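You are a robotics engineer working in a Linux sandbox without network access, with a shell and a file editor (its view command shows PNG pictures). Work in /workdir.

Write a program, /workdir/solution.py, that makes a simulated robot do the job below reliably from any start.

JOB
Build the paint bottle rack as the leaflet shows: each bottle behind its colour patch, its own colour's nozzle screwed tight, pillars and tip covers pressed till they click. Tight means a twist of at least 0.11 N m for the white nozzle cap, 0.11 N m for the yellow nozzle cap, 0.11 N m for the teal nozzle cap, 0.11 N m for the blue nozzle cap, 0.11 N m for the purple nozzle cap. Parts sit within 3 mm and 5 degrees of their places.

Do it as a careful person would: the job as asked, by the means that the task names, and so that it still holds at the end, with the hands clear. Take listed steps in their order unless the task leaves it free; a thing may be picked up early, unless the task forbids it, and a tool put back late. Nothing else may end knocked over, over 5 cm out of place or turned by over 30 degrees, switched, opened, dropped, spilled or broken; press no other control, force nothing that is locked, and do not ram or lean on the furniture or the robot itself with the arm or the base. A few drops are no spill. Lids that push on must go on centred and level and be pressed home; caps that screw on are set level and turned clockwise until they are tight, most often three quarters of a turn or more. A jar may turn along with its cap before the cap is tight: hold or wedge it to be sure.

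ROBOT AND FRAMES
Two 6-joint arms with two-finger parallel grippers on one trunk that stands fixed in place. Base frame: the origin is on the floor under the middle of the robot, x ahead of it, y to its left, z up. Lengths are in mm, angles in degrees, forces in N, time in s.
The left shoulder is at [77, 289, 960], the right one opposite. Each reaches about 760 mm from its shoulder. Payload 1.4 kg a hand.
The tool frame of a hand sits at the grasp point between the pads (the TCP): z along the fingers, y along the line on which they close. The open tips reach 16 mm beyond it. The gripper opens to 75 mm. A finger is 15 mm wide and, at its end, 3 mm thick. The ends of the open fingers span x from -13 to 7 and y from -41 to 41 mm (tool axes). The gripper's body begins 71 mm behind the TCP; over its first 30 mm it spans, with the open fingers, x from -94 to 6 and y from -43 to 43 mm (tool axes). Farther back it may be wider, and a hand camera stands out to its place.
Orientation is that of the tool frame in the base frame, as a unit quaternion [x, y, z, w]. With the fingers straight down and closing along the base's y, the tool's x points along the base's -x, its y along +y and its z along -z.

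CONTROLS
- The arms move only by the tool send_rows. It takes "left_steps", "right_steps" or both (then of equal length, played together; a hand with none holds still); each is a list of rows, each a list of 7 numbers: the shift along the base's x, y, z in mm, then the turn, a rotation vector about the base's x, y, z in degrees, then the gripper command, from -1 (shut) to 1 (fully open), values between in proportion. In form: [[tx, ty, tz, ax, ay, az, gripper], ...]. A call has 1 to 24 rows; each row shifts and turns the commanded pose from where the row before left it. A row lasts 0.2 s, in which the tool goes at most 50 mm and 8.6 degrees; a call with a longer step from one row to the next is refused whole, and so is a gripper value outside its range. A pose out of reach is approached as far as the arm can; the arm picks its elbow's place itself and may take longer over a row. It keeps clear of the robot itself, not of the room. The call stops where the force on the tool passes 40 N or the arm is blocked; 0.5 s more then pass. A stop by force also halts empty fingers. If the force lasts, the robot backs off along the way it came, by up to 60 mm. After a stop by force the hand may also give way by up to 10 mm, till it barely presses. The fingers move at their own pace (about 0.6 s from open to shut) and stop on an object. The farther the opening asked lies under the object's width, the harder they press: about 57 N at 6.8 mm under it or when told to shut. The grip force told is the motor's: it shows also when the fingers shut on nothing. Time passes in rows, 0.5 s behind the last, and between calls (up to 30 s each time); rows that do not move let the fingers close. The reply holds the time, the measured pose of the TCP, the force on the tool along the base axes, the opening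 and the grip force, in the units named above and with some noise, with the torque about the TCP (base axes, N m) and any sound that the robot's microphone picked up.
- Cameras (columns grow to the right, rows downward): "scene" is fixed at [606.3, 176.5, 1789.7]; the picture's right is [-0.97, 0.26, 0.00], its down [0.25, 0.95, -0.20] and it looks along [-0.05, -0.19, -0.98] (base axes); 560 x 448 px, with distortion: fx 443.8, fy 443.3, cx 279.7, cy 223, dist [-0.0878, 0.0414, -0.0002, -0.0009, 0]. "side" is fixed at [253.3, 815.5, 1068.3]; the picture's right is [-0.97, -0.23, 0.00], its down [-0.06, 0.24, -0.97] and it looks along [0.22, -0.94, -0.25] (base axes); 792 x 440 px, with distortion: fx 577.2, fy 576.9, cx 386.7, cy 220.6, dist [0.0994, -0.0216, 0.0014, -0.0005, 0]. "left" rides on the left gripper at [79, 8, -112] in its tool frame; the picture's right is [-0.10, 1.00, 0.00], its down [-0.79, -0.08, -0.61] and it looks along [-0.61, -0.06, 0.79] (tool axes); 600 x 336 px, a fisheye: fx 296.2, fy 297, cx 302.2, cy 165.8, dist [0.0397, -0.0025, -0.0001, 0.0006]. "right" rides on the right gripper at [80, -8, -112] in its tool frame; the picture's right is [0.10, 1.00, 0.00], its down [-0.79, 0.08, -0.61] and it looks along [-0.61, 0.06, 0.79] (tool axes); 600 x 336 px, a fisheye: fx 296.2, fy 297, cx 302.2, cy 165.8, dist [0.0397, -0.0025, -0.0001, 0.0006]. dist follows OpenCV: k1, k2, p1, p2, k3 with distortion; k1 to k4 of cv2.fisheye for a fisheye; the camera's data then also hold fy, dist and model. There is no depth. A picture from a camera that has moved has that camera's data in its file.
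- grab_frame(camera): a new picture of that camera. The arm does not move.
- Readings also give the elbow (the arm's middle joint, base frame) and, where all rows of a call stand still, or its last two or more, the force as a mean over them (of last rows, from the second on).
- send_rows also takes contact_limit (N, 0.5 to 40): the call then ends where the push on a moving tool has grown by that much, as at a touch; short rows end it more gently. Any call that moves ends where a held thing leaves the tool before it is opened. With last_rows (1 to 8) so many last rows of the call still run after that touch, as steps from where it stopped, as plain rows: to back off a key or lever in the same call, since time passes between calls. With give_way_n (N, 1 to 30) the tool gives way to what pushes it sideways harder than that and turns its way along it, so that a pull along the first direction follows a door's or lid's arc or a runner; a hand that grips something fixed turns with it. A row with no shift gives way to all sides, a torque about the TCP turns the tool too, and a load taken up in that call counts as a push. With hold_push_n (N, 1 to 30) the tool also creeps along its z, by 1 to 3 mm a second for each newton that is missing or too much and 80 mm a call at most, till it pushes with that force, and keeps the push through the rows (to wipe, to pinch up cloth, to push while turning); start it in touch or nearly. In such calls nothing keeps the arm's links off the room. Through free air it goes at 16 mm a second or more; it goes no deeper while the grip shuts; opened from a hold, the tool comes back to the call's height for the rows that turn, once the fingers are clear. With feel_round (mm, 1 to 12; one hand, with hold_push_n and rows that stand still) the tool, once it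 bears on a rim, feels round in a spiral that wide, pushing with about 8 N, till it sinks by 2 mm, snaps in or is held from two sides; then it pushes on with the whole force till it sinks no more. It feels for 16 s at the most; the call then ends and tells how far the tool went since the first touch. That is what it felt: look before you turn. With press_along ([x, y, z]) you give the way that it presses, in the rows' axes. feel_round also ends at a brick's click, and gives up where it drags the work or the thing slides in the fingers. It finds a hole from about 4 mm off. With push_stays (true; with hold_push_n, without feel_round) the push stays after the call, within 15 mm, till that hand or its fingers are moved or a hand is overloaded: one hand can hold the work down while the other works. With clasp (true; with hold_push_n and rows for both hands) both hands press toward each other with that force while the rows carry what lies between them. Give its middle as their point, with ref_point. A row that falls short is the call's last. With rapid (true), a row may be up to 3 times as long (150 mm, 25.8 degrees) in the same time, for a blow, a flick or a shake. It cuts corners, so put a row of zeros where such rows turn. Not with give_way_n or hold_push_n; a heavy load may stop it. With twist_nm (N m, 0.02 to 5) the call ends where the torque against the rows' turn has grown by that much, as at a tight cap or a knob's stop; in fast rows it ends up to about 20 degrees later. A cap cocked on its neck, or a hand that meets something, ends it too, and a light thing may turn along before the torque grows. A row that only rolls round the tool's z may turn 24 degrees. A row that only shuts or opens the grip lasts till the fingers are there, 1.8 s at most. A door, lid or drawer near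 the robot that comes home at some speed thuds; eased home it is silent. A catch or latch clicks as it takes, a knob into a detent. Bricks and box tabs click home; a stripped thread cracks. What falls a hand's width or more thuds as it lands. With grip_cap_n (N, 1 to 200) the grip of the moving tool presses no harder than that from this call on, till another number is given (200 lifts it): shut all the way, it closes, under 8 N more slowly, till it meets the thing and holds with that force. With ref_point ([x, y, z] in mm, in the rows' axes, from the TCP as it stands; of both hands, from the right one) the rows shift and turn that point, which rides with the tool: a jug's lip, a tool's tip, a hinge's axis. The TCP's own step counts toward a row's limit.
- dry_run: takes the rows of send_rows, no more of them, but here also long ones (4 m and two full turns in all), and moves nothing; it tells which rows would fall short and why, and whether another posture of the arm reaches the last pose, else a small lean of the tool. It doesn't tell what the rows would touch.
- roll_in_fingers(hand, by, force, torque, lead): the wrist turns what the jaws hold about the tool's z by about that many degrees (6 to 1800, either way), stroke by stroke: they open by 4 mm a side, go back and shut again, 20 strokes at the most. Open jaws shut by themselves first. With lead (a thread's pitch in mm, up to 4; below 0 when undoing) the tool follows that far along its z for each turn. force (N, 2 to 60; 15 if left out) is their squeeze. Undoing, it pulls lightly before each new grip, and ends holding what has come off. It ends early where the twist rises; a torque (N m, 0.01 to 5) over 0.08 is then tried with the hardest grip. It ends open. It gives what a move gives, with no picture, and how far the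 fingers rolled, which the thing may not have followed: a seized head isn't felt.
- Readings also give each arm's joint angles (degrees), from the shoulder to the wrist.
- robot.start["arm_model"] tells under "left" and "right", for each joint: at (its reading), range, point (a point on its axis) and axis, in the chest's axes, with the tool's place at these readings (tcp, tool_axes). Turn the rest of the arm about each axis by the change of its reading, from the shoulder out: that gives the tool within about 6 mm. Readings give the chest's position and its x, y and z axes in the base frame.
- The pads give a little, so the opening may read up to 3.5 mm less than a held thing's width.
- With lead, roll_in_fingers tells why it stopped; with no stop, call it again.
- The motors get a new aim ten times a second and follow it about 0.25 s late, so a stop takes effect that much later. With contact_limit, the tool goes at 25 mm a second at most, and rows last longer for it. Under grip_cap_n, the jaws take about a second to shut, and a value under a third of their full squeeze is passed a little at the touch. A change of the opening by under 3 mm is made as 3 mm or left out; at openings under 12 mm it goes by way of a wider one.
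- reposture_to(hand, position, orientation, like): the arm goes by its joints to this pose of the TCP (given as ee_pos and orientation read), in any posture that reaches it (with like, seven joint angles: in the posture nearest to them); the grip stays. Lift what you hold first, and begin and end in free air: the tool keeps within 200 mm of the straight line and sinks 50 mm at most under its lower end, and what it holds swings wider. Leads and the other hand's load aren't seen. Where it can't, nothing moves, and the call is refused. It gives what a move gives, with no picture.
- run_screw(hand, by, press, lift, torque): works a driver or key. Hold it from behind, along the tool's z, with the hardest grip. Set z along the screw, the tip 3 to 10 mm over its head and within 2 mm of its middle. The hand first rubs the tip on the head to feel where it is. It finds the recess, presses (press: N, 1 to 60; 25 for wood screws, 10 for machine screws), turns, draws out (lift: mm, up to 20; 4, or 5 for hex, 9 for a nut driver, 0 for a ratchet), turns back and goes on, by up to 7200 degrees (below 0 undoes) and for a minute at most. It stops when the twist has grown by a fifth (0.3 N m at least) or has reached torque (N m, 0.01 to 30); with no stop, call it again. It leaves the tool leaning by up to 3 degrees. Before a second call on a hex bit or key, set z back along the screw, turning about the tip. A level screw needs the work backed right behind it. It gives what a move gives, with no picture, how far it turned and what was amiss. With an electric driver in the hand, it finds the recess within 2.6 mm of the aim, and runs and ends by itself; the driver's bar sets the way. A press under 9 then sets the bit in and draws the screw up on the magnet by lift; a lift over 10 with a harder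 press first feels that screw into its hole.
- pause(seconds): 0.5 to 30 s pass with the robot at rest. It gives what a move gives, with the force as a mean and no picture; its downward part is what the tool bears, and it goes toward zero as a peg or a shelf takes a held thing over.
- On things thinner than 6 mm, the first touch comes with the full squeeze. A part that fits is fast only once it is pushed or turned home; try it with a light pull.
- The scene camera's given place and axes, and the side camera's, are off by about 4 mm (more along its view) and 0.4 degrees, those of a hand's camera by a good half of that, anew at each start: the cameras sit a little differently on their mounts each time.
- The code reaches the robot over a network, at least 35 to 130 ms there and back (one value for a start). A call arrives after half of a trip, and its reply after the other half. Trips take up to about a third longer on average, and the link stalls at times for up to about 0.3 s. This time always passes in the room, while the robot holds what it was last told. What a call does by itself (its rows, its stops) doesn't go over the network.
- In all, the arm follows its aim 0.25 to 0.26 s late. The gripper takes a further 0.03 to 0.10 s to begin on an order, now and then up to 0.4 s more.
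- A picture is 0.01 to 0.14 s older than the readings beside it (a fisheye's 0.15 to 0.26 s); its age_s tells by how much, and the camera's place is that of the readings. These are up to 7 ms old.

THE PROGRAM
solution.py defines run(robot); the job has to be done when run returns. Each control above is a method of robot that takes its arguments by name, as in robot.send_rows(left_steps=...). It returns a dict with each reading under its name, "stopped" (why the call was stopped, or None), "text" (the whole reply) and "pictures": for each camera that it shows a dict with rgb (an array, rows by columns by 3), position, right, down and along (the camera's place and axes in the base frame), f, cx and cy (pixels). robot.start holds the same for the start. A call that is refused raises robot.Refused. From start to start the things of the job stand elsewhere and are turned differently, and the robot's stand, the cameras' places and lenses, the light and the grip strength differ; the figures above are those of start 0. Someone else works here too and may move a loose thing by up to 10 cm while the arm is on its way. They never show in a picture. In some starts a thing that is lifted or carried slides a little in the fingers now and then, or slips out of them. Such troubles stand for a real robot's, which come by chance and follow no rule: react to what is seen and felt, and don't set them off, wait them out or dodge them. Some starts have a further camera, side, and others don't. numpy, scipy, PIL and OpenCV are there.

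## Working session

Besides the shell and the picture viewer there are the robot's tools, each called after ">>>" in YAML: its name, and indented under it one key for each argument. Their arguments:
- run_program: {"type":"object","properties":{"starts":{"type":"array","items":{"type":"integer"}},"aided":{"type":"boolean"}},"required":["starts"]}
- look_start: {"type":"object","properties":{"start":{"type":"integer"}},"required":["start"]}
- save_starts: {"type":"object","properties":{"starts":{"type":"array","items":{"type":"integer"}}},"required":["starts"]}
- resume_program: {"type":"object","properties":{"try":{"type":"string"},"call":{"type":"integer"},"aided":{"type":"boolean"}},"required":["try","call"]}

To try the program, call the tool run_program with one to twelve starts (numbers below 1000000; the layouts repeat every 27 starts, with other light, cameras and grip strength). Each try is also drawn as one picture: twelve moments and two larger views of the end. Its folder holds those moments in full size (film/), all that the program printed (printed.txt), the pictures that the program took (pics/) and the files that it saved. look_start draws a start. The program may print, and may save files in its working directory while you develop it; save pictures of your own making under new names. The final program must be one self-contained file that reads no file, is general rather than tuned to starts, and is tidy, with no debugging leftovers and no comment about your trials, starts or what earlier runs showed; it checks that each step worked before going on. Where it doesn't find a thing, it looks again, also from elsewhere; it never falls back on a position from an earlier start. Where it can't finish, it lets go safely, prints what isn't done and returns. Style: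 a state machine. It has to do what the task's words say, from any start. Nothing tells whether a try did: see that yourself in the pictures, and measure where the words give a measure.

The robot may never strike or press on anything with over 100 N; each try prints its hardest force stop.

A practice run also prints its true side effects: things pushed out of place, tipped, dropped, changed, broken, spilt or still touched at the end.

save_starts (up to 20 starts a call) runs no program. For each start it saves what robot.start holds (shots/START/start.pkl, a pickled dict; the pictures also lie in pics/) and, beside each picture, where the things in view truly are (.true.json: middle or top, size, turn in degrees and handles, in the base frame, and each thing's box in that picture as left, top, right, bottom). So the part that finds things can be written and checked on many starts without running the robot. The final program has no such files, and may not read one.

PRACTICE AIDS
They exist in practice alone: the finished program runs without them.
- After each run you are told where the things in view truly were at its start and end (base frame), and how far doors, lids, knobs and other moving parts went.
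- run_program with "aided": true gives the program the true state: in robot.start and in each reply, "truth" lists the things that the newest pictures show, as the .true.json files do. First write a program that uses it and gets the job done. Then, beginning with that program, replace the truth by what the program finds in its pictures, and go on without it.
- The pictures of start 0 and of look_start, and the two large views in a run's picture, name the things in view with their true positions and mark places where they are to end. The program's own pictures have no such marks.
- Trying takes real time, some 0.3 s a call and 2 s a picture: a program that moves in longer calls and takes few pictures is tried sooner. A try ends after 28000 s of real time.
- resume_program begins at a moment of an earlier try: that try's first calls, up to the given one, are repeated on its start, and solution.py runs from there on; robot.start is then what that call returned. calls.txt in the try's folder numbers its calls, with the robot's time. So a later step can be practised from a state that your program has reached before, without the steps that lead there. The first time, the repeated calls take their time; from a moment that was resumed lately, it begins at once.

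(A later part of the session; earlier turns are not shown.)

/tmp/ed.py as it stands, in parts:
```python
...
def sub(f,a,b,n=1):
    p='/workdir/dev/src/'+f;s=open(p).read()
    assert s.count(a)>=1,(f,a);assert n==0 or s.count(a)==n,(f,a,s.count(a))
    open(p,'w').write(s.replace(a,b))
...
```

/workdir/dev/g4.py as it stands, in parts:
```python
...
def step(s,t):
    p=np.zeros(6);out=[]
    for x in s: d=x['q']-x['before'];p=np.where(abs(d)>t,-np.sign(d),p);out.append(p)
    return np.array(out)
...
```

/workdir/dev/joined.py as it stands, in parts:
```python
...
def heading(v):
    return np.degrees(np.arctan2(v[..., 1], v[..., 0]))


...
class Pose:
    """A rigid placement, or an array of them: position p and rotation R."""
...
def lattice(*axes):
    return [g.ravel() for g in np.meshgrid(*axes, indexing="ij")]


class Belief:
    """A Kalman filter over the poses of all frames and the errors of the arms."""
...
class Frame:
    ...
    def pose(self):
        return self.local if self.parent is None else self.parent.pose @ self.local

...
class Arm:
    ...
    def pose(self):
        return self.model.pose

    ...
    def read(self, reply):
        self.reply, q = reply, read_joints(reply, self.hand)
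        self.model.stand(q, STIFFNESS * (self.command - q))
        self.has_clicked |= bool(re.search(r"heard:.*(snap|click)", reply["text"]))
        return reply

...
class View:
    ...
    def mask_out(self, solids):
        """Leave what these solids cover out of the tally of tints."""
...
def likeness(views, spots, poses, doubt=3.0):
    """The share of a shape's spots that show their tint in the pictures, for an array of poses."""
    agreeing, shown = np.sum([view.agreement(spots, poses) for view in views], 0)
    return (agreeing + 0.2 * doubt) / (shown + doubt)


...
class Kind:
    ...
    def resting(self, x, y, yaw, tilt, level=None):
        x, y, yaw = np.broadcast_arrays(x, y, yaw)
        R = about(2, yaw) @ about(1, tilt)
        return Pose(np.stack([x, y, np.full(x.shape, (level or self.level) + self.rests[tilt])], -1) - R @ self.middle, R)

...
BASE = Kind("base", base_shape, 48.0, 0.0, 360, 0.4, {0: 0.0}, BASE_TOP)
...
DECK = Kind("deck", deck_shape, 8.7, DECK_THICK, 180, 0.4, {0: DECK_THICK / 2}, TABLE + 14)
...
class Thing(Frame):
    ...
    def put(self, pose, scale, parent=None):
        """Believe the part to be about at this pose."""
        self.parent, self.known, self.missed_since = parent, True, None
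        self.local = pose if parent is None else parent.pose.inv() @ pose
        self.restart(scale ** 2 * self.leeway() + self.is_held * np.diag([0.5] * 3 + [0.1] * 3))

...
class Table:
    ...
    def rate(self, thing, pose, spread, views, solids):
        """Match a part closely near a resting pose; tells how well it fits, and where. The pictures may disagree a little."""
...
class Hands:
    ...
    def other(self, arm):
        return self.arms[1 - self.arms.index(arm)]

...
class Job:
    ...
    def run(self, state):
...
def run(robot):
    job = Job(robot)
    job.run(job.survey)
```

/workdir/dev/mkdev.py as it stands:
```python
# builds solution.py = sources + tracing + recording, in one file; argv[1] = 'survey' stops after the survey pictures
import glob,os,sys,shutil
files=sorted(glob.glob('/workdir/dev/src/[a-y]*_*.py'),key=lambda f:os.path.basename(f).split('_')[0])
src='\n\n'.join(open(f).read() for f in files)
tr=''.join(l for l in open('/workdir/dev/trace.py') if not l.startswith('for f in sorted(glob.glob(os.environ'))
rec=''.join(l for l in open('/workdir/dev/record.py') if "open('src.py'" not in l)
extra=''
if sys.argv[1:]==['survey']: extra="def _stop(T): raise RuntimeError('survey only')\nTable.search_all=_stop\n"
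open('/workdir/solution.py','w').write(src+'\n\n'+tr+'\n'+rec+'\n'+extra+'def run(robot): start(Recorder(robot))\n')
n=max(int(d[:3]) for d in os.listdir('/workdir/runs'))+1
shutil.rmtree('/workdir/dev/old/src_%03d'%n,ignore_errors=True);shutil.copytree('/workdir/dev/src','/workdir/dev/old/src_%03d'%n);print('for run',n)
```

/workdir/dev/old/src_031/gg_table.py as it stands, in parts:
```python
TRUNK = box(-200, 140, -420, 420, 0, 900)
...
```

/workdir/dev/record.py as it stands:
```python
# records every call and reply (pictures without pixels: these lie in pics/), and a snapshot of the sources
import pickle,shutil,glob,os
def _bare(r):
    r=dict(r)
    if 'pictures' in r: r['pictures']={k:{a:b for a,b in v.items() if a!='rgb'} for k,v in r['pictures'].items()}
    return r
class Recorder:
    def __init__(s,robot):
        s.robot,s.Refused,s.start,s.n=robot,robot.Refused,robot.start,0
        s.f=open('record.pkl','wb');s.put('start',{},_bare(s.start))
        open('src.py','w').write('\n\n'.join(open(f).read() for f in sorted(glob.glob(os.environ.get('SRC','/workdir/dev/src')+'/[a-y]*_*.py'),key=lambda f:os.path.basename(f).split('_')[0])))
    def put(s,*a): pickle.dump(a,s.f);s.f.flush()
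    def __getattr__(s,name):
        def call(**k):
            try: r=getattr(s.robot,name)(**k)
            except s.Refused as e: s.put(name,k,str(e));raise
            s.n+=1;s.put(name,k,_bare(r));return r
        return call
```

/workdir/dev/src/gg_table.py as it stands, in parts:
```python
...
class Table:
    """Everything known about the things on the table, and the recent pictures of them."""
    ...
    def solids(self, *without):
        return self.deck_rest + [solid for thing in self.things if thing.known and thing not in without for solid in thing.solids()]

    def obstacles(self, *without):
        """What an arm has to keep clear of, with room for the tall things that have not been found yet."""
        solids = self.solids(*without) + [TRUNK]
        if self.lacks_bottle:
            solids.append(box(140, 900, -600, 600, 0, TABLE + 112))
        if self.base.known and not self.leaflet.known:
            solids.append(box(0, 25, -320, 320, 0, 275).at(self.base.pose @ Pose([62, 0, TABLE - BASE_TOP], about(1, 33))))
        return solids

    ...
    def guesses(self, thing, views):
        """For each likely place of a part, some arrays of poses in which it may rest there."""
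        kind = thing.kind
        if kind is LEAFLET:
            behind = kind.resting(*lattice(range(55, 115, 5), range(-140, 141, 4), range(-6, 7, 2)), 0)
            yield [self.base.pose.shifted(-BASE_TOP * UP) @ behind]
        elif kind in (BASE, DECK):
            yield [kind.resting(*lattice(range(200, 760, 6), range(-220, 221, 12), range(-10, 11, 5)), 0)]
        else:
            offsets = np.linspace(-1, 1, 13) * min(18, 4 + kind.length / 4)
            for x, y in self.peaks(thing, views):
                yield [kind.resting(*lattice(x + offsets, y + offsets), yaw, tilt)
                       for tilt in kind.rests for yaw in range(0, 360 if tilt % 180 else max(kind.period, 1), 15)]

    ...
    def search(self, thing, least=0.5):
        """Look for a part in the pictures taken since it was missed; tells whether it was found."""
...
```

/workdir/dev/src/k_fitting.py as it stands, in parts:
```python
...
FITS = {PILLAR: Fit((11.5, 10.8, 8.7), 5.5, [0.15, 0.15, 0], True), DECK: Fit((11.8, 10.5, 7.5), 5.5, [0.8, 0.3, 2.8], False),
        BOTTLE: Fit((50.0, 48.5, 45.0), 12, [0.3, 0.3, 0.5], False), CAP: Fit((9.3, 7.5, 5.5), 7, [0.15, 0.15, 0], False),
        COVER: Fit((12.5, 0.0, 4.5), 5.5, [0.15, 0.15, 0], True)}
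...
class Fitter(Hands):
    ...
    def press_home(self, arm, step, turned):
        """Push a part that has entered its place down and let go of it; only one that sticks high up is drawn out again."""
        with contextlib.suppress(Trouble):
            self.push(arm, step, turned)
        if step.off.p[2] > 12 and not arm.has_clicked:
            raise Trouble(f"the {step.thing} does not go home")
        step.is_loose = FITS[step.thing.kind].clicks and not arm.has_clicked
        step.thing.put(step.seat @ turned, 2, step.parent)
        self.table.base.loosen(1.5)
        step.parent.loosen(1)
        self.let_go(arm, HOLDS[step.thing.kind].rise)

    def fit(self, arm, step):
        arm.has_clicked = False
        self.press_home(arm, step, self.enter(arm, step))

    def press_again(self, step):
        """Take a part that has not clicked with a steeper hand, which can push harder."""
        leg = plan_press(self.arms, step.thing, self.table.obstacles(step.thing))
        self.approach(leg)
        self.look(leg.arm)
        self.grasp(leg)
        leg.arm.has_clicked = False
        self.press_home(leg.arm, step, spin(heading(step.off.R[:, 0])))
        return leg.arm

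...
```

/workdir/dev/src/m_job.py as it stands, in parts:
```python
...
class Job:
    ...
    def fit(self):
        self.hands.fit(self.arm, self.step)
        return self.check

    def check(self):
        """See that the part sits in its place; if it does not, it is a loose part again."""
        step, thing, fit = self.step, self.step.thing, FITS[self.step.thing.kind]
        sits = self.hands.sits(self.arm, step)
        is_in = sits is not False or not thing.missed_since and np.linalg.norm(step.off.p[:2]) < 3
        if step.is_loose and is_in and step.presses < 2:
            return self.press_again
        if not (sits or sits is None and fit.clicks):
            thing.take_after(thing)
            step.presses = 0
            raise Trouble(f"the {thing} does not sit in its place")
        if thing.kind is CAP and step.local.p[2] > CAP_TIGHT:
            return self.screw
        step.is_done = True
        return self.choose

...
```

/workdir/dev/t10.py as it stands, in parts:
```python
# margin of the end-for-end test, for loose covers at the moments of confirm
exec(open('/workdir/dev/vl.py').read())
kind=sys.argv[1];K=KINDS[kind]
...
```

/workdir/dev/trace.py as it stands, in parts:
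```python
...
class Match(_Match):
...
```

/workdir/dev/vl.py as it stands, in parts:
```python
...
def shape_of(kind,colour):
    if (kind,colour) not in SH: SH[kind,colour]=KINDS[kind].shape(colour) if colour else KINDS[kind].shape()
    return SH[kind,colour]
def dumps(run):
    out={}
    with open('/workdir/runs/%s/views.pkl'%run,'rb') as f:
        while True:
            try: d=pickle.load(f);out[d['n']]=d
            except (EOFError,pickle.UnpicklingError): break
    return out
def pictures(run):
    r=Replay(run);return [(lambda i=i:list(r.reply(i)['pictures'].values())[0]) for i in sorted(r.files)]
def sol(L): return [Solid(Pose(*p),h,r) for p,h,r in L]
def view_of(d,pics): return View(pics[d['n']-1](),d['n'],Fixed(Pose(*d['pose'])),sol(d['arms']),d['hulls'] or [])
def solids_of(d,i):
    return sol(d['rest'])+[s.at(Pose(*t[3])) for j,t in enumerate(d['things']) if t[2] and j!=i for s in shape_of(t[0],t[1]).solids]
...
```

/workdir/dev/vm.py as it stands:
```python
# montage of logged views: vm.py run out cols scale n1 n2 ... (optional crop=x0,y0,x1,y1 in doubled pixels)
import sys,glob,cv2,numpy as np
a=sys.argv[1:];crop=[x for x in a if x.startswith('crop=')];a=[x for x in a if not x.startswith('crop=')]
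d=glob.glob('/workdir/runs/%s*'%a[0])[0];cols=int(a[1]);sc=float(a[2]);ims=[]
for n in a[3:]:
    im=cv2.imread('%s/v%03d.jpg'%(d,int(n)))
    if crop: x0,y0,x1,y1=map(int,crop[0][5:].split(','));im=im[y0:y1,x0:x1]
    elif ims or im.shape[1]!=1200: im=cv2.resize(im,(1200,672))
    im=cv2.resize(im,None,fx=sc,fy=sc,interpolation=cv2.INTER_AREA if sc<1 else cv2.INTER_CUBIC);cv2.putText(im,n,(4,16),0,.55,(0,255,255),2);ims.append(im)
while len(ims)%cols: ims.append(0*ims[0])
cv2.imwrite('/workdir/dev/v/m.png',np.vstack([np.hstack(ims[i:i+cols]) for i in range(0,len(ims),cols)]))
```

```bash
cd /workdir && cat dev/src/g_kinds.py dev/src/f_sight.py
```

```text
TIP = np.array([1.25, 0.0, 11.0])


class Kind:
    """A sort of part: its shape and size, the turn after which it looks the same (0 if round), and how it may rest.

    The rests give the height of its middle for each tilt: standing (0), lying (about 90) or on its head (180).
    """

    def __init__(self, name, shape, radius, length, period, swivel, rests, level=TABLE):
        self.name, self.shape, self.radius, self.length = name, shape, radius, length
        self.period, self.rests, self.level = period, rests, level
        self.sliding = np.array([1, 1, 0.02, 0.02, 0.02, swivel])
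        self.middle = UP * length / 2

    def resting(self, x, y, yaw, tilt, level=None):
        x, y, yaw = np.broadcast_arrays(x, y, yaw)
        R = about(2, yaw) @ about(1, tilt)
        return Pose(np.stack([x, y, np.full(x.shape, (level or self.level) + self.rests[tilt])], -1) - R @ self.middle, R)

    def settled(self, pose):
        """The resting pose that is most like this one."""
        tilt = min(self.rests, key=lambda tilt: abs(tilt - angle_between(pose.R[:, 2], UP)))
        return self.resting(*pose(self.middle)[:2], heading(pose.R[:, 2 if tilt % 180 else 0]), tilt)


BASE = Kind("base", base_shape, 48.0, 0.0, 360, 0.4, {0: 0.0}, BASE_TOP)
LEAFLET = Kind("leaflet", leaflet_shape, 60.0, 0.0, 360, 0.4, {0: 0.0})
DECK = Kind("deck", deck_shape, 8.7, DECK_THICK, 180, 0.4, {0: DECK_THICK / 2}, TABLE + 14)
PILLAR = Kind("pillar", pillar_shape, 8.85, 53.8, 0, 2.5, {0: 26.9, 90: 8.85})
BOTTLE = Kind("bottle", bottle_shape, 19.5, 108.8, 90, 2.5, {0: 54.4, 90: 19.5})
CAP = Kind("cap", cap_shape, 15.3, 42.5, 0, 2.5, {0: 21.25, 90: 15.3, 117.5: 10.9})
COVER = Kind("cover", cover_shape, 6.7, 19.2, 0, 3.0, {0: 9.6, 90: 6.7, 180: 9.6})


class Thing(Frame):
    """One part. It rests in the room, or rides on a hand or on the part that it is fitted to."""

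    def __init__(self, belief, kind, colour=None):
        super().__init__(belief, Pose())
        self.kind, self.colour = kind, colour
        self.shape = kind.shape(colour) if colour else kind.shape()
        self.known = False
        self.missed_since, self.rests_since, self.seen_in = 0, 0, 0  # numbers of pictures

    def __str__(self):
        return f"{self.colour} {self.kind.name}" if self.colour else self.kind.name

    @property
    def centre(self):
        return self.pose(self.kind.middle)

    @property
    def is_held(self):
        return isinstance(self.parent, ArmModel)

    def leeway(self):
        """The covariance of the steps by which the part may have moved unnoticed, to be scaled as needed.

        A held part slides up or down and swivels between the fingers; a loose one slides on the table.
        """
        if self.is_held:
            tool = self.parent.pose
            level = unit(np.cross(tool.R[:, 1], UP))
            axes = Pose(tool(TIP), np.transpose([level, tool.R[:, 1], np.cross(level, tool.R[:, 1])]))
            return scatter(self.pose, [0.35, 0.1, 1, 0.2, 0.6 if self.kind.period else 2, 0.2], axes)
        if self.parent is None:
            return scatter(self.pose, self.kind.sliding, Pose(self.centre))
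        return scatter(self.pose, [0.5, 0.5, 0.5, *self.kind.sliding[5] * np.array([0.25, 0.25, 0.5])], Pose(self.pose.p))

    def loosen(self, scale):
        self.belief.covariance[self.slot, self.slot] += scale ** 2 * self.leeway()

    def put(self, pose, scale, parent=None):
        """Believe the part to be about at this pose."""
        self.parent, self.known, self.missed_since = parent, True, None
        self.local = pose if parent is None else parent.pose.inv() @ pose
        self.restart(scale ** 2 * self.leeway() + self.is_held * np.diag([0.5] * 3 + [0.1] * 3))

    def solids(self):
        pose = self.pose
        return [solid.at(pose) for solid in self.shape.solids]

    def corners(self):
        """Points that stand for the part in checks of clearance, in its own frame."""
        return np.vstack([solid.corners() for solid in self.shape.solids])
HUES = {  # direction and half-width in degrees, and least strength, of a colour's difference from the table's
    "yellow": (277, 14, 0.3), "teal": (170, 18, 0.25), "blue": (121, 14, 0.3), "purple": (77, 19, 0.2), "wood": (316, 24, 0.085)}
NOISE = np.random.default_rng(0).normal(size=(1500, 6))


def ramp(value, low, high):
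    return np.clip((value - low) / (high - low), 0, 1)


class View:
    """A picture, the frame from which it was taken, and the part of it that the arms leave free."""

    def __init__(self, picture, number, frame, arms, hulls):
        self.rgb = picture["rgb"].astype(np.float32)
        self.focal = np.array([picture["f"], picture["fy"]])
        self.centre = np.array([picture["cx"], picture["cy"]])
        self.distortion, self.is_fisheye = picture["dist"], picture["model"] == "fisheye"
        self.number, self.frame, self.arms = number, frame, arms
        free = np.pad(np.ones(np.array(self.rgb.shape[:2]) - 2, np.uint8), 1)
        for corners in hulls:
            self.blank(free, corners)
        self.room = cv2.distanceTransform(free, cv2.DIST_L2, 3)
        self.glare = cv2.erode((self.rgb.min(2) > 243).astype(np.uint8), np.ones((3, 3)))
        self.gradient = np.dstack(np.gradient(cv2.GaussianBlur(np.log(self.rgb[..., 2] + 30), (0, 0), 1.0)))
        self.mask_out([])
        self.tints = self.find_tints()

    @property
    def pose(self):
        return self.frame.pose

    def pixels(self, local):
        """Where points in the camera's frame show."""
        across = np.hypot(local[..., :1], local[..., 1:2]) + 1e-9
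        angle = np.arctan2(across, local[..., 2:])
        if self.is_fisheye:
            bent = angle * np.polyval([*self.distortion[::-1], 1], np.minimum(angle, 1.5) ** 2)
        else:
            flat = np.tan(np.minimum(angle, 0.9))
            bent = flat * np.polyval([*self.distortion[1::-1], 1], flat ** 2)
        return local[..., :2] / across * bent * self.focal + self.centre

    def project(self, points):
        return self.pixels(self.pose.inv()(points))

    def blank(self, mask, local):
        cv2.fillConvexPoly(mask, cv2.convexHull(self.pixels(local).round().astype(np.int32)), 0)

    def mask_out(self, solids):
        """Leave what these solids cover out of the tally of tints."""
        mask, back = (self.room > 2.5).astype(np.uint8), self.pose.inv()
        for solid in solids + self.arms:
            corners = back(solid.corners())
            if corners[:, 2].min() > 10:
                self.blank(mask, corners)
        self.open = cv2.erode(mask, np.ones((3, 3)))

    def sample(self, image, pixels):
        return cv2.remap(image, pixels.astype(np.float32), None, cv2.INTER_LINEAR)

    def find_tints(self):
        """For each pixel and tint, how well they agree; colours are taken relative to the table's."""
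        logs = np.log(cv2.GaussianBlur(self.rgb, (0, 0), 0.7) + 6)
        at = self.project(np.mgrid[280:620:10, -300:300:10, TABLE:TABLE + 1].reshape(3, -1).T)[None]
        samples = self.sample(logs, at)[0, self.sample(self.open, at)[0] > 0]
        if len(samples) < 50:
            samples = logs[self.open > 0][::20]
        light = samples[samples[:, 1] >= np.percentile(samples[:, 1], 30)]
        warmth = light[:, 0] - light[:, 2]
        ground = np.median(light[warmth >= np.percentile(warmth, 40)], 0)
        red, green, blue = cv2.split(logs - ground)
        strength, hue = cv2.cartToPolar(red - green, blue - green, angleInDegrees=True)
        tints = {name: ramp(abs(hue - way), width + 5, width - 3) * ramp(strength, 0.7 * least, 1.3 * least)
                 for name, (way, width, least) in HUES.items()}
        coolness = blue - red - 0.12 * green
        tints["dark"] = ramp(coolness, 0.1, 0.25) * ramp(coolness + 0.4 * green, 0.35, 0.2) * ramp(abs(hue - 118), 45, 30)
        coded = np.clip(128 + 300 * coolness * self.open, 0, 255).astype(np.uint8)
        light = ramp(green - 1.5 * coolness, -0.95, -0.7) * ramp(strength, 0.36, 0.26)
        cooler = coolness - (cv2.medianBlur(coded, 61) - 128.0) / 300
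        shaded = np.log(cv2.medianBlur(self.rgb[..., 1].astype(np.uint8), 61) + 6.0) - logs[..., 1]
        shading = np.maximum(ramp(abs(shaded), 0.06, 0.2), ramp(cv2.blur(np.linalg.norm(self.gradient, axis=2), (5, 5)), 0.008, 0.025))
        tints["white"] = np.maximum(light * np.maximum(ramp(cooler, 0.02, 0.08), 0.6 * shading), 0.2 * self.glare)
        tints["hollow"] = ramp(shaded, 0.5, 0.9)
        tints["pale"] = ramp(coolness, 0.04, 0.12) * light
        tints["bare"] = 1 - tints["pale"]
        return (255 * np.stack([tints[name] for name in TINTS])).astype(np.uint8)

    def agreement(self, spots, poses):
        """For an array of poses of a shape: how many of its spots show their tint, and how many show at all."""
        local = self.pose.inv() @ poses
        facing = (unit(local.inv().p[:, None] - spots[:, :3]) * spots[:, 3:6]).sum(-1) > 0.15
        facing |= ~spots[:, 3:6].any(1)
        at = np.clip(self.pixels(local(spots[:, :3])).round(), 0, np.array(self.room.shape[::-1]) - 1).astype(int)
        shown = facing * self.open[at[..., 1], at[..., 0]].astype(np.float32)
        return (shown * self.tints[spots[:, 6].astype(int), at[..., 1], at[..., 0]]).sum(1) / 255, shown.sum(1)

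    def crispness(self, shape, poses):
        """For nearby poses of one orientation: how many points of the shape's edges lie on edges, and how many show at all."""
        local = self.pose.inv() @ poses
        middle = local[len(local.p) // 2]
        points, along = (a[::2] for a in shape.edges(middle.inv().p)[:2])
        tangent = unit(self.pixels(middle(points + along)) - self.pixels(middle(points)))
        at = self.pixels(local(points))
        gradient, shown = self.sample(self.gradient, at), self.sample(self.open, at)
        across = np.maximum(abs((gradient * tangent * [1, -1]).sum(-1)) - abs((gradient * tangent[:, ::-1]).sum(-1)), 0)
        return (shown * across / (across + 0.015)).sum(1), shown.sum(1, dtype=float)

    def unhidden(self, points, solids, margin=1.0):
        free = np.ones(len(points), bool)
        if len(points):
            middle = points.mean(0)
            size, sight = np.linalg.norm(points - middle, axis=1).max(), self.pose.p - middle
            for solid in solids + self.arms:
                offset = solid.pose.p - middle
                aside = offset - sight * np.clip(offset @ sight / (sight @ sight), 0, 1)
                if aside @ aside < (size + solid.size + margin) ** 2:
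                    free &= ~solid.hides(points, self.pose.p, margin)
        return free


def hand_hulls(opening):
    """Corners of convex pieces that fill what a hand's camera sees of the hand, in tool axes."""
    hulls = [[[x, y, z] for x in (-94, 9) for y in np.linspace(-46, 46, 7) for z in (-62, -88)]]
    for side, pair in itertools.product((-1, 1), zip(FINGER, np.vstack([FINGER[1:], [-88, -92, 26]]))):
        hulls.append([[x, side * (opening / 2 + y), z] for z, back, thick in pair for x in (back, FINGER_EDGE) for y in (0, thick)])
    return hulls


def likeness(views, spots, poses, doubt=3.0):
    """The share of a shape's spots that show their tint in the pictures, for an array of poses."""
    agreeing, shown = np.sum([view.agreement(spots, poses) for view in views], 0)
    return (agreeing + 0.2 * doubt) / (shown + doubt)


def crispness(views, shape, poses):
    crisp, shown = np.sum([view.crispness(shape, poses) for view in views], 0)
    return crisp / (shown + 10)


def hunt(score, mean, root, count, rounds=4):
    """Search by sampling for the best score under a unit normal prior."""
    for i in range(rounds):
        trials = np.vstack([mean, mean + np.roll(NOISE[:count], i, 1) @ root.T])
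        best = trials[np.argsort(0.5 * (trials ** 2).sum(1) - score(trials))[:24]]
        mean, root = best[:12].mean(0), np.linalg.cholesky(1.5 * np.cov(best.T) + 1e-8 * np.eye(6))
    return best[0]


class Edges:
    """The edges that a shape should show in a picture, and the steps in colour that lie across them."""

    def __init__(self, view, shape, pose, solids, reach, is_own=False):
        local = view.pose.inv() @ pose
        points, along, out, steps = shape.edges(local.inv().p)
        room = view.room + 5 if is_own else view.room
        at = view.pixels(local(points))
        keep = (view.sample(room, at[None])[0] > 3) & (view.sample(view.glare, at[None])[0] == 0) if len(at) else np.zeros(0, bool)
        keep[keep] = view.unhidden(pose(points[keep]), solids)
        points, along, out, steps, self.at = (a[keep] for a in (points, along, out, steps, at))
        moves = np.stack([view.pixels(local(points + 0.1 * e)) - self.at for e in np.eye(3)], 1) / 0.1
        tangent = unit(np.einsum("nk,nkc->nc", along, moves))
        self.normal = tangent[:, ::-1] * [-1, 1]
        self.normal *= np.sign(np.einsum("nk,nkc,nc->n", out, moves, self.normal))[:, None]
        gradient = np.einsum("nkc,nc->nk", moves, self.normal)
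        self.slope = np.hstack([gradient, np.radians(np.cross(points, gradient))])
        offsets = np.arange(-reach - 1.5, reach + 1.6, 0.5)
        self.strength = np.zeros((0, len(offsets) - 4))
        if len(points):
            grid = self.at[:, None] + offsets[:, None] * self.normal[:, None]
            profile = sum(view.sample(view.rgb, grid + t * tangent[:, None]) for t in (-1, 0, 1)) / 3
            rise = profile[:, 4:] + profile[:, 3:-1] - profile[:, 1:-3] - profile[:, :-4]
            strength = np.where(steps.any(1)[:, None], np.einsum("nkc,nc->nk", rise, steps), np.linalg.norm(rise, axis=2))
            self.strength = np.maximum(strength, 0) * (view.sample(room, grid[:, 2:-2]) > 2)


class Match:
    """Lays a shape on its colours and edges in some pictures, near where it is expected.

    The covariance is that of steps of the shape's frame from there; the solids may hide it. The support
    is the share of its edges that were found; the merit allows for those that a wide search finds by chance.
    """

    def __init__(self, views, shape, pose, covariance, solids, is_own=False):
        values, vectors = np.linalg.eigh(covariance)
        root = vectors * np.sqrt(np.maximum(values, 0))

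        def edges_at(point, reach):
            self.pose = pose @ stepped(root @ point)
            self.edges = [Edges(view, shape, self.pose, solids, reach, is_own) for view in views]
            return np.vstack([e.slope for e in self.edges]), np.vstack([e.strength for e in self.edges])

        point = np.zeros(6)
        slope, strength = edges_at(point, 8)
        self.expected, self.count, self.support, self.merit = len(slope), 0, 0.0, 0.0
        if self.expected < 8:
            return
        self.blur = np.sqrt(((slope @ root) ** 2).sum(1).mean())
        if self.blur > 2.5 and len(shape.spots):
            point = hunt(lambda trials: 30 * likeness(views, shape.spots, pose @ stepped(trials @ root.T)),
                         point, 1.3 * np.eye(6), 1500 if self.blur > 10 else 150)
            slope, strength = edges_at(point, 8)
        if self.blur > 0.7 and len(slope):
            evidence, start, A = strength / (strength.max(1, keepdims=True) + 25), point, slope @ root

            def score(trials):
                index = np.clip(2 * (trials - start) @ A.T + 17.5, 0, 34).astype(int)
                return 25 * evidence[np.arange(len(slope)), index].mean(1)

            point = hunt(score, point, np.linalg.cholesky(np.linalg.inv(np.eye(6) + A.T @ A / (9 * len(A)))), 400)
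        for reach in (2.5, 1.5, 1.5):
            slope, strength = edges_at(point, reach)
            point = self.settle(point, root, slope, strength, reach)
        self.step = root @ point
        self.pose = pose @ stepped(self.step)
        if self.count >= 10 and point @ point < 20:
            self.merit = self.support - 0.025 * min(self.blur, 4)

    def settle(self, point, root, slope, strength, reach):
        """Least squares on the nearest clear edges; the whole outline may swell or shrink by some tenths of a pixel and of a millimetre."""
        before, peak, after = strength[:, :-2], strength[:, 1:-1], strength[:, 2:]
        offsets = np.arange(-reach, reach + 0.1, 0.5)
        valid = (peak >= before) & (peak >= after) & (peak > 16)
        index = np.arange(len(peak)), (valid * np.sqrt(peak) * np.exp(-0.5 * (offsets / reach) ** 2)).argmax(1)
        self.shift = offsets[index[1]] + 0.25 * (before - after)[index] / ((before + after - 2 * peak)[index] - 1e-6)
        self.found = valid[index]
        slope = np.c_[slope, 0.3 * np.hypot(1, np.linalg.norm(slope[:, :3], axis=1))][self.found]
        shift = self.shift[self.found] + slope[:, :6] @ root @ point
        A, x = np.c_[slope[:, :6] @ root, slope[:, 6]], np.r_[point, 0]
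        for scale in np.geomspace(reach / 1.5, reach / 3.5, 5):
            weight = 8 / np.sqrt(len(A) + 4) / (1 + ((shift - A @ x) / scale) ** 2)
            x = np.linalg.solve(A.T @ (weight[:, None] * A) + np.eye(7), A.T @ (weight * shift))
        information, pull = slope.T @ (weight[:, None] * slope), slope.T @ (weight * shift)
        share = information[:6, 6] / (information[6, 6] + 1)
        self.information, self.pull = information[:6, :6] - np.outer(share, information[6, :6]), pull[:6] - share * pull[6]
        self.expected, self.count = len(peak), int((abs(shift - A @ x) < 0.8).sum())
        self.support = self.count / max(self.expected, 1)
        return x[:6]
```

```bash
cd /workdir && python dev/vm.py 037_start143 2 0.6 60 62 72 80
```

```text
(no output)
```

View /workdir/dev/v/m.png

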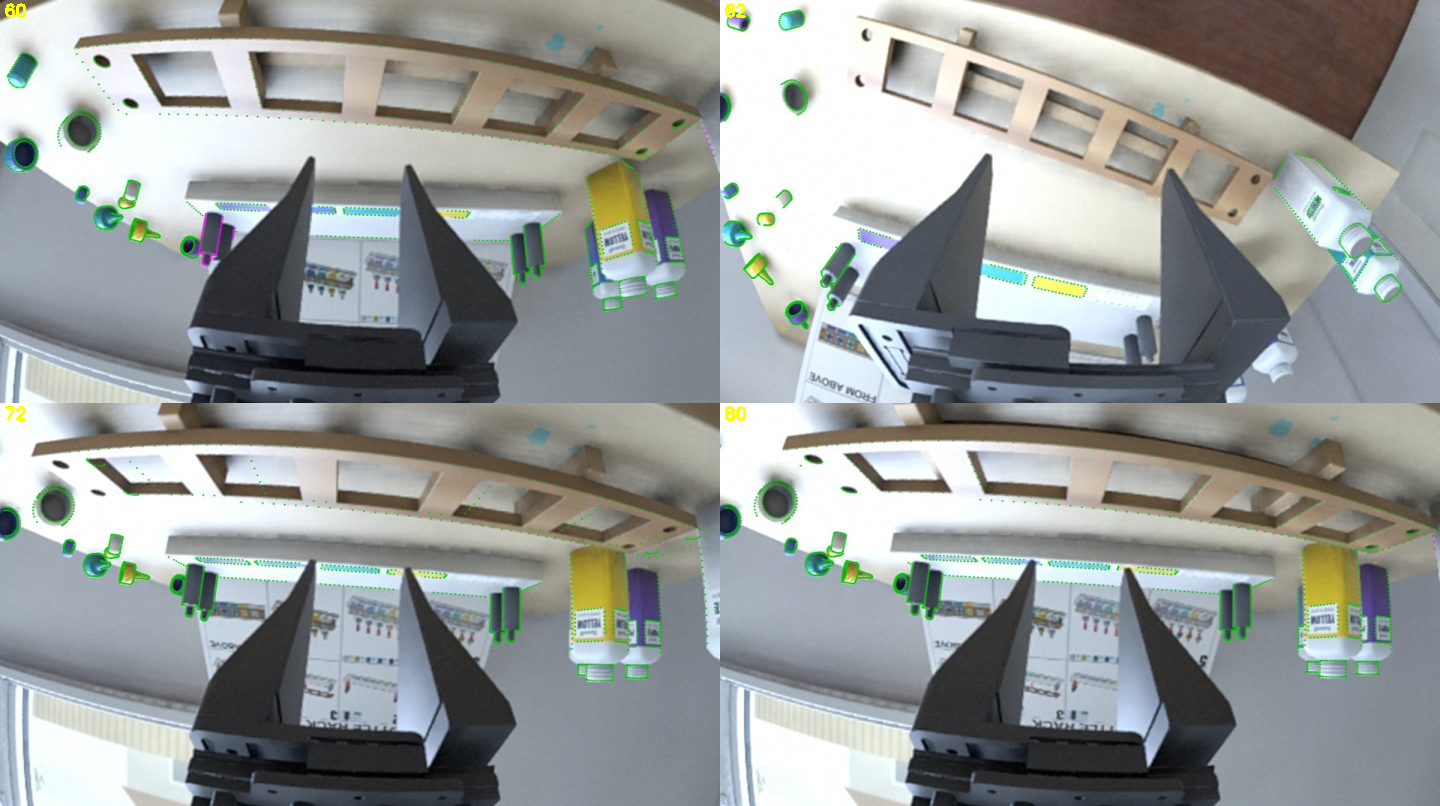

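```bash
cd /workdir && cat dev/vl.py dev/replay.py dev/j5.py dev/ed.py; ls runs/037_start143 | grep -v "^v[0-9]" | head -20
```

```text
# loads views.pkl of a run as View objects with the believed poses of all things
exec(open('/workdir/dev/replay.py').read())
class Fixed:
    def __init__(s,pose): s.pose=pose
KINDS={k.name:k for k in (BASE,LEAFLET,DECK,PILLAR,BOTTLE,CAP,COVER)};SH={}
def shape_of(kind,colour):
    if (kind,colour) not in SH: SH[kind,colour]=KINDS[kind].shape(colour) if colour else KINDS[kind].shape()
    return SH[kind,colour]
def dumps(run):
    out={}
    with open('/workdir/runs/%s/views.pkl'%run,'rb') as f:
        while True:
            try: d=pickle.load(f);out[d['n']]=d
            except (EOFError,pickle.UnpicklingError): break
    return out
def pictures(run):
    r=Replay(run);return [(lambda i=i:list(r.reply(i)['pictures'].values())[0]) for i in sorted(r.files)]
def sol(L): return [Solid(Pose(*p),h,r) for p,h,r in L]
def view_of(d,pics): return View(pics[d['n']-1](),d['n'],Fixed(Pose(*d['pose'])),sol(d['arms']),d['hulls'] or [])
def solids_of(d,i):
    return sol(d['rest'])+[s.at(Pose(*t[3])) for j,t in enumerate(d['things']) if t[2] and j!=i for s in shape_of(t[0],t[1]).solids]
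def crop(v,pose,shape,solids,centre,half=60,sc=3,dots=True,label=''):
    c=v.project(pose(np.array([centre],float)))[0].astype(int)
    im=cv2.resize(cv2.copyMakeBorder((255*(v.rgb[...,::-1]/255.)**.9).astype(np.uint8),300,300,300,300,0)[c[1]+300-half:c[1]+300+half,c[0]+300-half:c[0]+300+half],None,fx=sc,fy=sc,interpolation=cv2.INTER_CUBIC)
    if dots:
        e=Edges(v,shape,pose,solids,2)
        for u in (e.at-c+half+.5)*sc-.5: cv2.circle(im,tuple((u*8).astype(int)),7,(0,0,255),-1,cv2.LINE_AA,3)
    cv2.putText(im,label or str(v.number),(4,16),0,.55,(0,255,255),2);return im
def sheet(ims,cols,name='/workdir/dev/v/m.png'):
    while len(ims)%cols: ims.append(0*ims[0])
    cv2.imwrite(name,np.vstack([np.hstack(ims[i:i+cols]) for i in range(0,len(ims),cols)]))
# replays a recorded run against the sources given by SRC, from a checkpoint
import sys,os,glob,pickle
sys.path.insert(0,'/workdir/dev');from rec import records
exec(open('/workdir/dev/trace.py').read())
class Done(BaseException): pass
class Refused(Exception): pass
class Replay:
    def __init__(s,run,n=0,until=1e9):
        s.d='/workdir/runs/'+run;s.R=records(s.d);s.n=n;s.Refused=Refused;s.until=until
        F=sorted(glob.glob(s.d+'/pics/*.png'),key=lambda f:int(f.split('/')[-1].split('_')[0]));F=iter([f for f in F if not f.split('/')[-1].startswith('000_')])
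        s.files={i:next(F) for i,r in enumerate(s.R) if r[0]=='grab_frame'};s.start=s.R[0][2]
        s.i=[i for i,r in enumerate(s.R) if not isinstance(r[2],str)][n]
    def reply(s,i):
        name,k,r=s.R[i]
        if name=='grab_frame': r=dict(r,pictures={k['camera']:dict(r['pictures'][k['camera']],rgb=cv2.imread(s.files[i])[...,::-1])})
        return r
    def __getattr__(s,name):
        def call(**k):
            s.i+=1
            if s.i>=len(s.R) or G['t']>s.until: raise Done
            if s.R[s.i][0]!=name: print('DIVERGED',s.i,name,s.R[s.i][0]);raise Done
            if isinstance(s.R[s.i][2],str): raise Refused(s.R[s.i][2])
            s.n+=1;return s.reply(s.i)
        return call
def ck_before(run,t):
    best=None
    for l in open('/workdir/runs/%s/log.txt'%run):
        w=l.split()
        if w and w[-1].startswith('ck') and w[-1][2:].isdigit() and float(w[0])<=t: best=int(w[-1][2:]),w[1].lower()
    return best
G['dump']='/dev/null'
def play(run,t0,t1):
    global draw,checkpoint
    draw=lambda *a:0;checkpoint=lambda J:0
    c=ck_before(run,t0);r=Replay(run,c[0] if c else 0,t1);G['robot']=r;G['t']=0
    J=restore(r.d+'/ck%04d.pkl'%c[0],r) if c else Job(r)
    try: J.run(getattr(J,c[1]) if c else J.survey)
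    except Done: pass
    return J
exec(open('/workdir/dev/replay.py').read())
def plans(run,t):
    c=ck_before(run,t);J=restore('/workdir/runs/%s/ck%04d.pkl'%(run,c[0]),Replay(run,c[0]))
    print('==',run,c)
    for step in J.pending():
        for th in step.things:
            if th.parent is None and th.known: print(th.centre,th.pose.R[:,2],end=' ');J.plan(step,th)
    return J
if __name__=='__main__':
    for a in sys.argv[1:]: plans(a.split(':')[0],float(a.split(':')[1]))
import re
def sub(f,a,b,n=1):
    p='/workdir/dev/src/'+f;s=open(p).read()
    assert s.count(a)>=1,(f,a);assert n==0 or s.count(a)==n,(f,a,s.count(a))
    open(p,'w').write(s.replace(a,b))
def between(f,a,b,new):
    p='/workdir/dev/src/'+f;s=open(p).read();i=s.index(a);j=s.index(b,i+1) if b else len(s)
    open(p,'w').write(s[:i]+new+s[j:])
calls.txt
ck0095.pkl
ck0134.pkl
ck0168.pkl
ck0196.pkl
ck0259.pkl
ck0287.pkl
ck0340.pkl
ck0358.pkl
ck0414.pkl
ck0444.pkl
ck0473.pkl
ck0499.pkl
ck0528.pkl
ck0562.pkl
ck0609.pkl
ck0658.pkl
ck0684.pkl
ck0696.pkl
ck0742.pkl
```

```bash
cd /workdir && cat > /tmp/e.py <<'EOF'
exec(open('/workdir/dev/ed.py').read())
sub('gg_table.py','''        return self.deck_rest + [solid for thing in self.things if thing.known and thing not in without for solid in thing.solids()]
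''','''        solids = [solid for thing in self.things if thing.known and thing not in without for solid in thing.solids()]
        return solids if self.deck in without else solids + self.deck_rest
''')
sub('gg_table.py','''        solids = self.solids(*without) + [TRUNK]
''','''        solids = self.solids(*without) + self.deck_rest * (self.deck in without) + [TRUNK]
''')
sub('k_fitting.py','''        step.is_loose = FITS[step.thing.kind].clicks and not arm.has_clicked
''','')
sub('k_fitting.py','''    def fit(self, arm, step):
        arm.has_clicked = False
''','''    def fit(self, arm, step):
        arm.has_clicked = self.other(arm).has_clicked = False
''')
sub('k_fitting.py','''        leg.arm.has_clicked = False
''','')
sub('m_job.py','''        is_in = sits is not False''','''        step.is_loose = fit.clicks and not any(arm.has_clicked for arm in self.hands.arms)
        is_in = sits is not False''')
EOF
python /tmp/e.py; cat > dev/u1.py <<'EOF'
# deck search from single recorded views
exec(open('/workdir/dev/vl.py').read())
import time
def bench(run):
    D=dumps(run);P=pictures(run);out=[]
    last=None
    for n,d in D.items():
        t=d['things'][2]
        if not t[2] or abs(Pose(*t[3]).p[2]-734)>4 or n<20: continue
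        if n%3: continue
        v=view_of(d,P);true=Pose(*t[3]);so=solids_of(d,2)
        m=Match([v],shape_of('deck',None),true,np.diag([1,1,1,.1,.1,.1]),so)
        if m.expected<100 or m.support<.6: continue
        T=Table(Belief());T.views=[v];T.view_count=n;T.deck_rest=sol(d['rest'])
        for th,e in zip(T.things,d['things']):
            if e[2]: th.put(Pose(*e[3]),1)
        T.deck.known=False;T.deck.missed_since=n;T.measure=lambda *a:0
        t0=time.time();ok=T.search(T.deck,.55)
        out.append('%d:%s'%(n,('%.0f'%np.linalg.norm(T.deck.pose.p-true.p) if ok else '-')))
    print(run,' '.join(out),'%.1fs'%(time.time()-t0),flush=True)
_p=print
for r in sys.argv[1:]: bench(r)
EOF
grep -n "def search\|search" dev/trace.py | head; OMP_NUM_THREADS=1 python dev/u1.py 037_start143 037_start135 037_start137 037_start138 037_start140 037_start142 | grep -v "search deck"
```

```text
30:traced(Table,'search',lambda a,r:'%s %s %s %.1fs'%(a[1],r,(a[1].centre.round(),a[1].pose.R[2,2].round(1)) if r else '',G['dt']))
037_start143 48:0 60:- 0.3s
037_start135 45:26 57:0 0.1s
037_start137 36:- 39:- 48:0 51:- 54:0 57:- 69:- 75:- 0.1s
037_start138 39:- 45:1 57:0 60:60 63:- 66:0 69:0 78:- 0.2s
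037_start140 33:0 42:0 54:- 0.1s
037_start142 39:1 48:0 51:1 54:- 57:0 63:1 0.2s
```

```bash
cd /workdir && grep -n "def deck_shape" -A28 dev/src/e_parts.py; cat > dev/u2.py <<'EOF'
exec(open('/workdir/dev/vl.py').read())
def bench(run):
    D=dumps(run);P=pictures(run)
    for n,d in D.items():
        t=d['things'][2]
        if not t[2] or abs(Pose(*t[3]).p[2]-734)>4 or n<20 or n%3: continue
        v=view_of(d,P);true=Pose(*t[3]);so=solids_of(d,2)[3:];sh=shape_of('deck',None)
        m=Match([v],sh,true,np.diag([1,1,1,.1,.1,.1]),so)
        if m.expected<100 or m.support<.6: continue
        v.mask_out(so)
        poses=DECK.resting(*lattice(range(200, 760, 6), range(-220, 221, 12), range(-10, 11, 5)), 0)
        L=likeness([v],sh.spots,poses,3);b=poses[L.argmax()]
        T=Table(Belief())
        print(run[-3:],n,'scene' if not v.is_fisheye else '',m.count,m.expected,'true L %.2f best %.2f'%(likeness([v],sh.spots,true[None])[0],L.max()),(b.p-true.p).round(),'rate true %.2f'%T.rate(T.deck,true,5,[v],so)[0],'best %.2f'%T.rate(T.deck,b,5,[v],so)[0])
for r in sys.argv[1:]: bench(r)
EOF
OMP_NUM_THREADS=1 python dev/u2.py 037_start143 037_start135 037_start137 037_start138 037_start140 037_start142
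```

```text
128:def deck_shape():
129-    bars = [box(-29, 29, y + 21.3, y + 38.7, 0, DECK_THICK) for y in (-120, -60, 0, 60)]
130-    rails = [box(x - 3.85, x + 3.85, -174, 174, 0, DECK_THICK) for x in (-25.15, 25.15)]
131-    shape = Shape(bars + rails + [box(-29, 29, y - 16.35, y + 16.35, 0, DECK_THICK) for y in (-157.65, 157.65)])
132-    top = DECK_THICK * UP
133-    shape.add_rectangle(top, [28.85, 174.1], 6, outline=unit([-0.5, 0, 1]), crease=-LIGHTER)
134-    for y in SLOTS.values():
135-        shape.add_rectangle(top + y * Y, [21.35, 21.35], 6, wall=-1, trim=2, crease=-LIGHTER)
136-    for stud in STUDS:
137-        shape.add_circle(top + stud, 4.6, (0, 1), (-1, 0), crease=-LIGHTER)
138-    shape.add_spots("wood", [-25, 25], range(-120, 121, 30), [DECK_THICK])
139-    return shape.add_spots("wood", [-10, 10], [26, 34, 86, 94, 147, 158, 169], [DECK_THICK], copies=2)
140-
141-
142-def pillar_shape():
143-    shape = Shape([cylinder(8.85, 0, PILLAR_BODY), cylinder(3.92, PILLAR_BODY, 52.3)])
144-    shape.add_spots("dark", [7.5], [0], np.linspace(2, 40, 5), X, 10).add_spots("dark", [2], [0], [45, 48, 51], X, 5)
145-    return shape.add_turned([(8.85, 0), (8.85, PILLAR_BODY), (3.92, PILLAR_BODY), (3.92, 51.85), (2.05, 53.8)], LIGHTER)
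146-
147-
148-def cap_shape(colour):
149-    shape = Shape([cylinder(15.3, 0, 16.1), cylinder(3, 15.6, 40.7)])
150-    shape.add_spots(colour, [14], [0], [2, 8, 15], X, 14).add_spots(colour, [10], [0], [17], UP, 8)
151-    shape.add_spots(colour, [1.5], [0], [23, 29, 34, 39], X, 5).add_hollow(12.3)
152-    profile = [(15.3, 0), (15.3, 15.8), (13.8, 17.2), (6.2, 17.2), (3.5, 30.3), (3.0, 39.7), (1.3, 42.5)]
153-    return shape.add_turned(profile, leaving(colour))
154-
155-
156-def cover_shape(colour):
143 48  124 129 true L 0.35 best 0.72 [ 7. -6. -0.] rate true 0.79 best 0.79
143 60  195 226 true L 0.41 best 0.75 [ -6. 246.  -0.] rate true 0.75 best 0.14
135 45  131 146 true L 0.92 best 0.92 [ -2. -26.   0.] rate true 0.90 best 0.62
135 57 scene 183 229 true L 0.95 best 0.91 [ 4. -1.  0.] rate true 0.86 best 0.86
137 36  88 108 true L 0.45 best 0.87 [ 4. 33. -0.] rate true 0.66 best 0.42
137 39 scene 102 113 true L 0.35 best 0.58 [ 4. 69. -0.] rate true 0.73 best 0.32
137 48  128 144 true L 0.91 best 0.91 [-2. -3. -0.] rate true 0.90 best 0.90
137 51 scene 213 228 true L 0.25 best 0.33 [-2. 69. -0.] rate true 0.76 best 0.55
137 54  143 156 true L 0.93 best 0.93 [-2. -3. -0.] rate true 0.94 best 0.94
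137 57 scene 113 121 true L 0.02 best 0.42 [-98. 201.   0.] rate true 0.66 best 0.03
137 69  112 132 true L 0.31 best 0.75 [-50.  93.   0.] rate true 0.68 best 0.15
137 75  189 230 true L 0.34 best 0.76 [-38. 177.   0.] rate true 0.69 best 0.10
138 39  83 119 true L 0.61 best 0.76 [-23.  66.   0.] rate true 0.62 best 0.13
138 45 scene 137 211 true L 0.95 best 0.89 [1. 6. 0.] rate true 0.71 best 0.71
138 57 scene 75 110 true L 0.87 best 0.80 [7. 6. 0.] rate true 0.68 best 0.69
138 60  104 104 true L 0.83 best 0.86 [  7. -54.   0.] rate true 0.95 best 0.75
138 63  129 140 true L 0.73 best 0.90 [ 1. -6.  0.] rate true 0.87 best 0.39
138 66  112 115 true L 0.85 best 0.80 [1. 6. 0.] rate true 0.94 best 0.93
138 69  157 180 true L 0.93 best 0.92 [ 1. -6.  0.] rate true 0.90 best 0.92
138 78  194 229 true L 0.36 best 0.69 [ -6. 174.   0.] rate true 0.72 best 0.53
140 33 scene 177 209 true L 0.94 best 0.94 [ 3. -1. -0.] rate true 0.90 best 0.90
140 42  135 170 true L 0.83 best 0.82 [ 2. -1. -0.] rate true 0.80 best 0.79
140 54  200 228 true L 0.41 best 0.68 [-4. 11. -0.] rate true 0.76 best 0.45
142 39 scene 216 230 true L 0.88 best 0.95 [ -4. -13.   0.] rate true 0.96 best 0.97
142 48  117 117 true L 0.64 best 0.77 [ 7. -1.  0.] rate true 0.90 best 0.90
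142 51 scene 199 218 true L 0.90 best 0.95 [ -5. -13.   0.] rate true 0.94 best 0.95
142 54  108 111 true L 0.34 best 0.68 [  7. 239.   0.] rate true 0.78 best 0.10
142 57  129 149 true L 0.83 best 0.84 [ 2. 11.  0.] rate true 0.86 best 0.85
142 63 scene 217 230 true L 0.94 best 0.95 [ -4. -13.   0.] rate true 0.98 best 0.98
```

```bash
cd /workdir && cat > /tmp/e.py <<'EOF'
exec(open('/workdir/dev/ed.py').read())
sub('gg_table.py','''        elif kind in (BASE, DECK):
            yield''','''        elif kind in (BASE, DECK):
            if kind is DECK and self.deck_rest:
                rest = self.deck_rest[0].pose
                yield [kind.resting(*lattice(rest.p[0] + np.arange(-24, 25, 2), rest.p[1] + np.arange(y - 30, y + 30, 3)), yaw, 0)
                       for y in (-60, 0, 60) for yaw in heading(rest.R[:, 0]) + np.arange(-6, 7, 1.5)]
            yield''')
EOF
python /tmp/e.py; OMP_NUM_THREADS=1 python dev/u1.py 037_start143 037_start135 037_start137 037_start138 037_start140 037_start142 | grep -v "search deck"
```

```text
037_start143 48:0 60:0 0.7s
037_start135 45:0 57:0 0.3s
037_start137 36:21 39:0 48:0 51:0 54:0 57:0 69:- 75:0 0.5s
037_start138 39:0 45:1 57:0 60:0 63:0 66:0 69:0 78:0 0.6s
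037_start140 33:0 42:0 54:0 0.5s
037_start142 39:1 48:0 51:1 54:0 57:0 63:0 0.4s
```

```bash
cd /workdir && python dev/mkdev.py && df -h /workdir | tail -1 && du -sh runs
```

```text
for run 38
/dev/vda        252G  7.3G   74G   9% /
5.2G	runs
```

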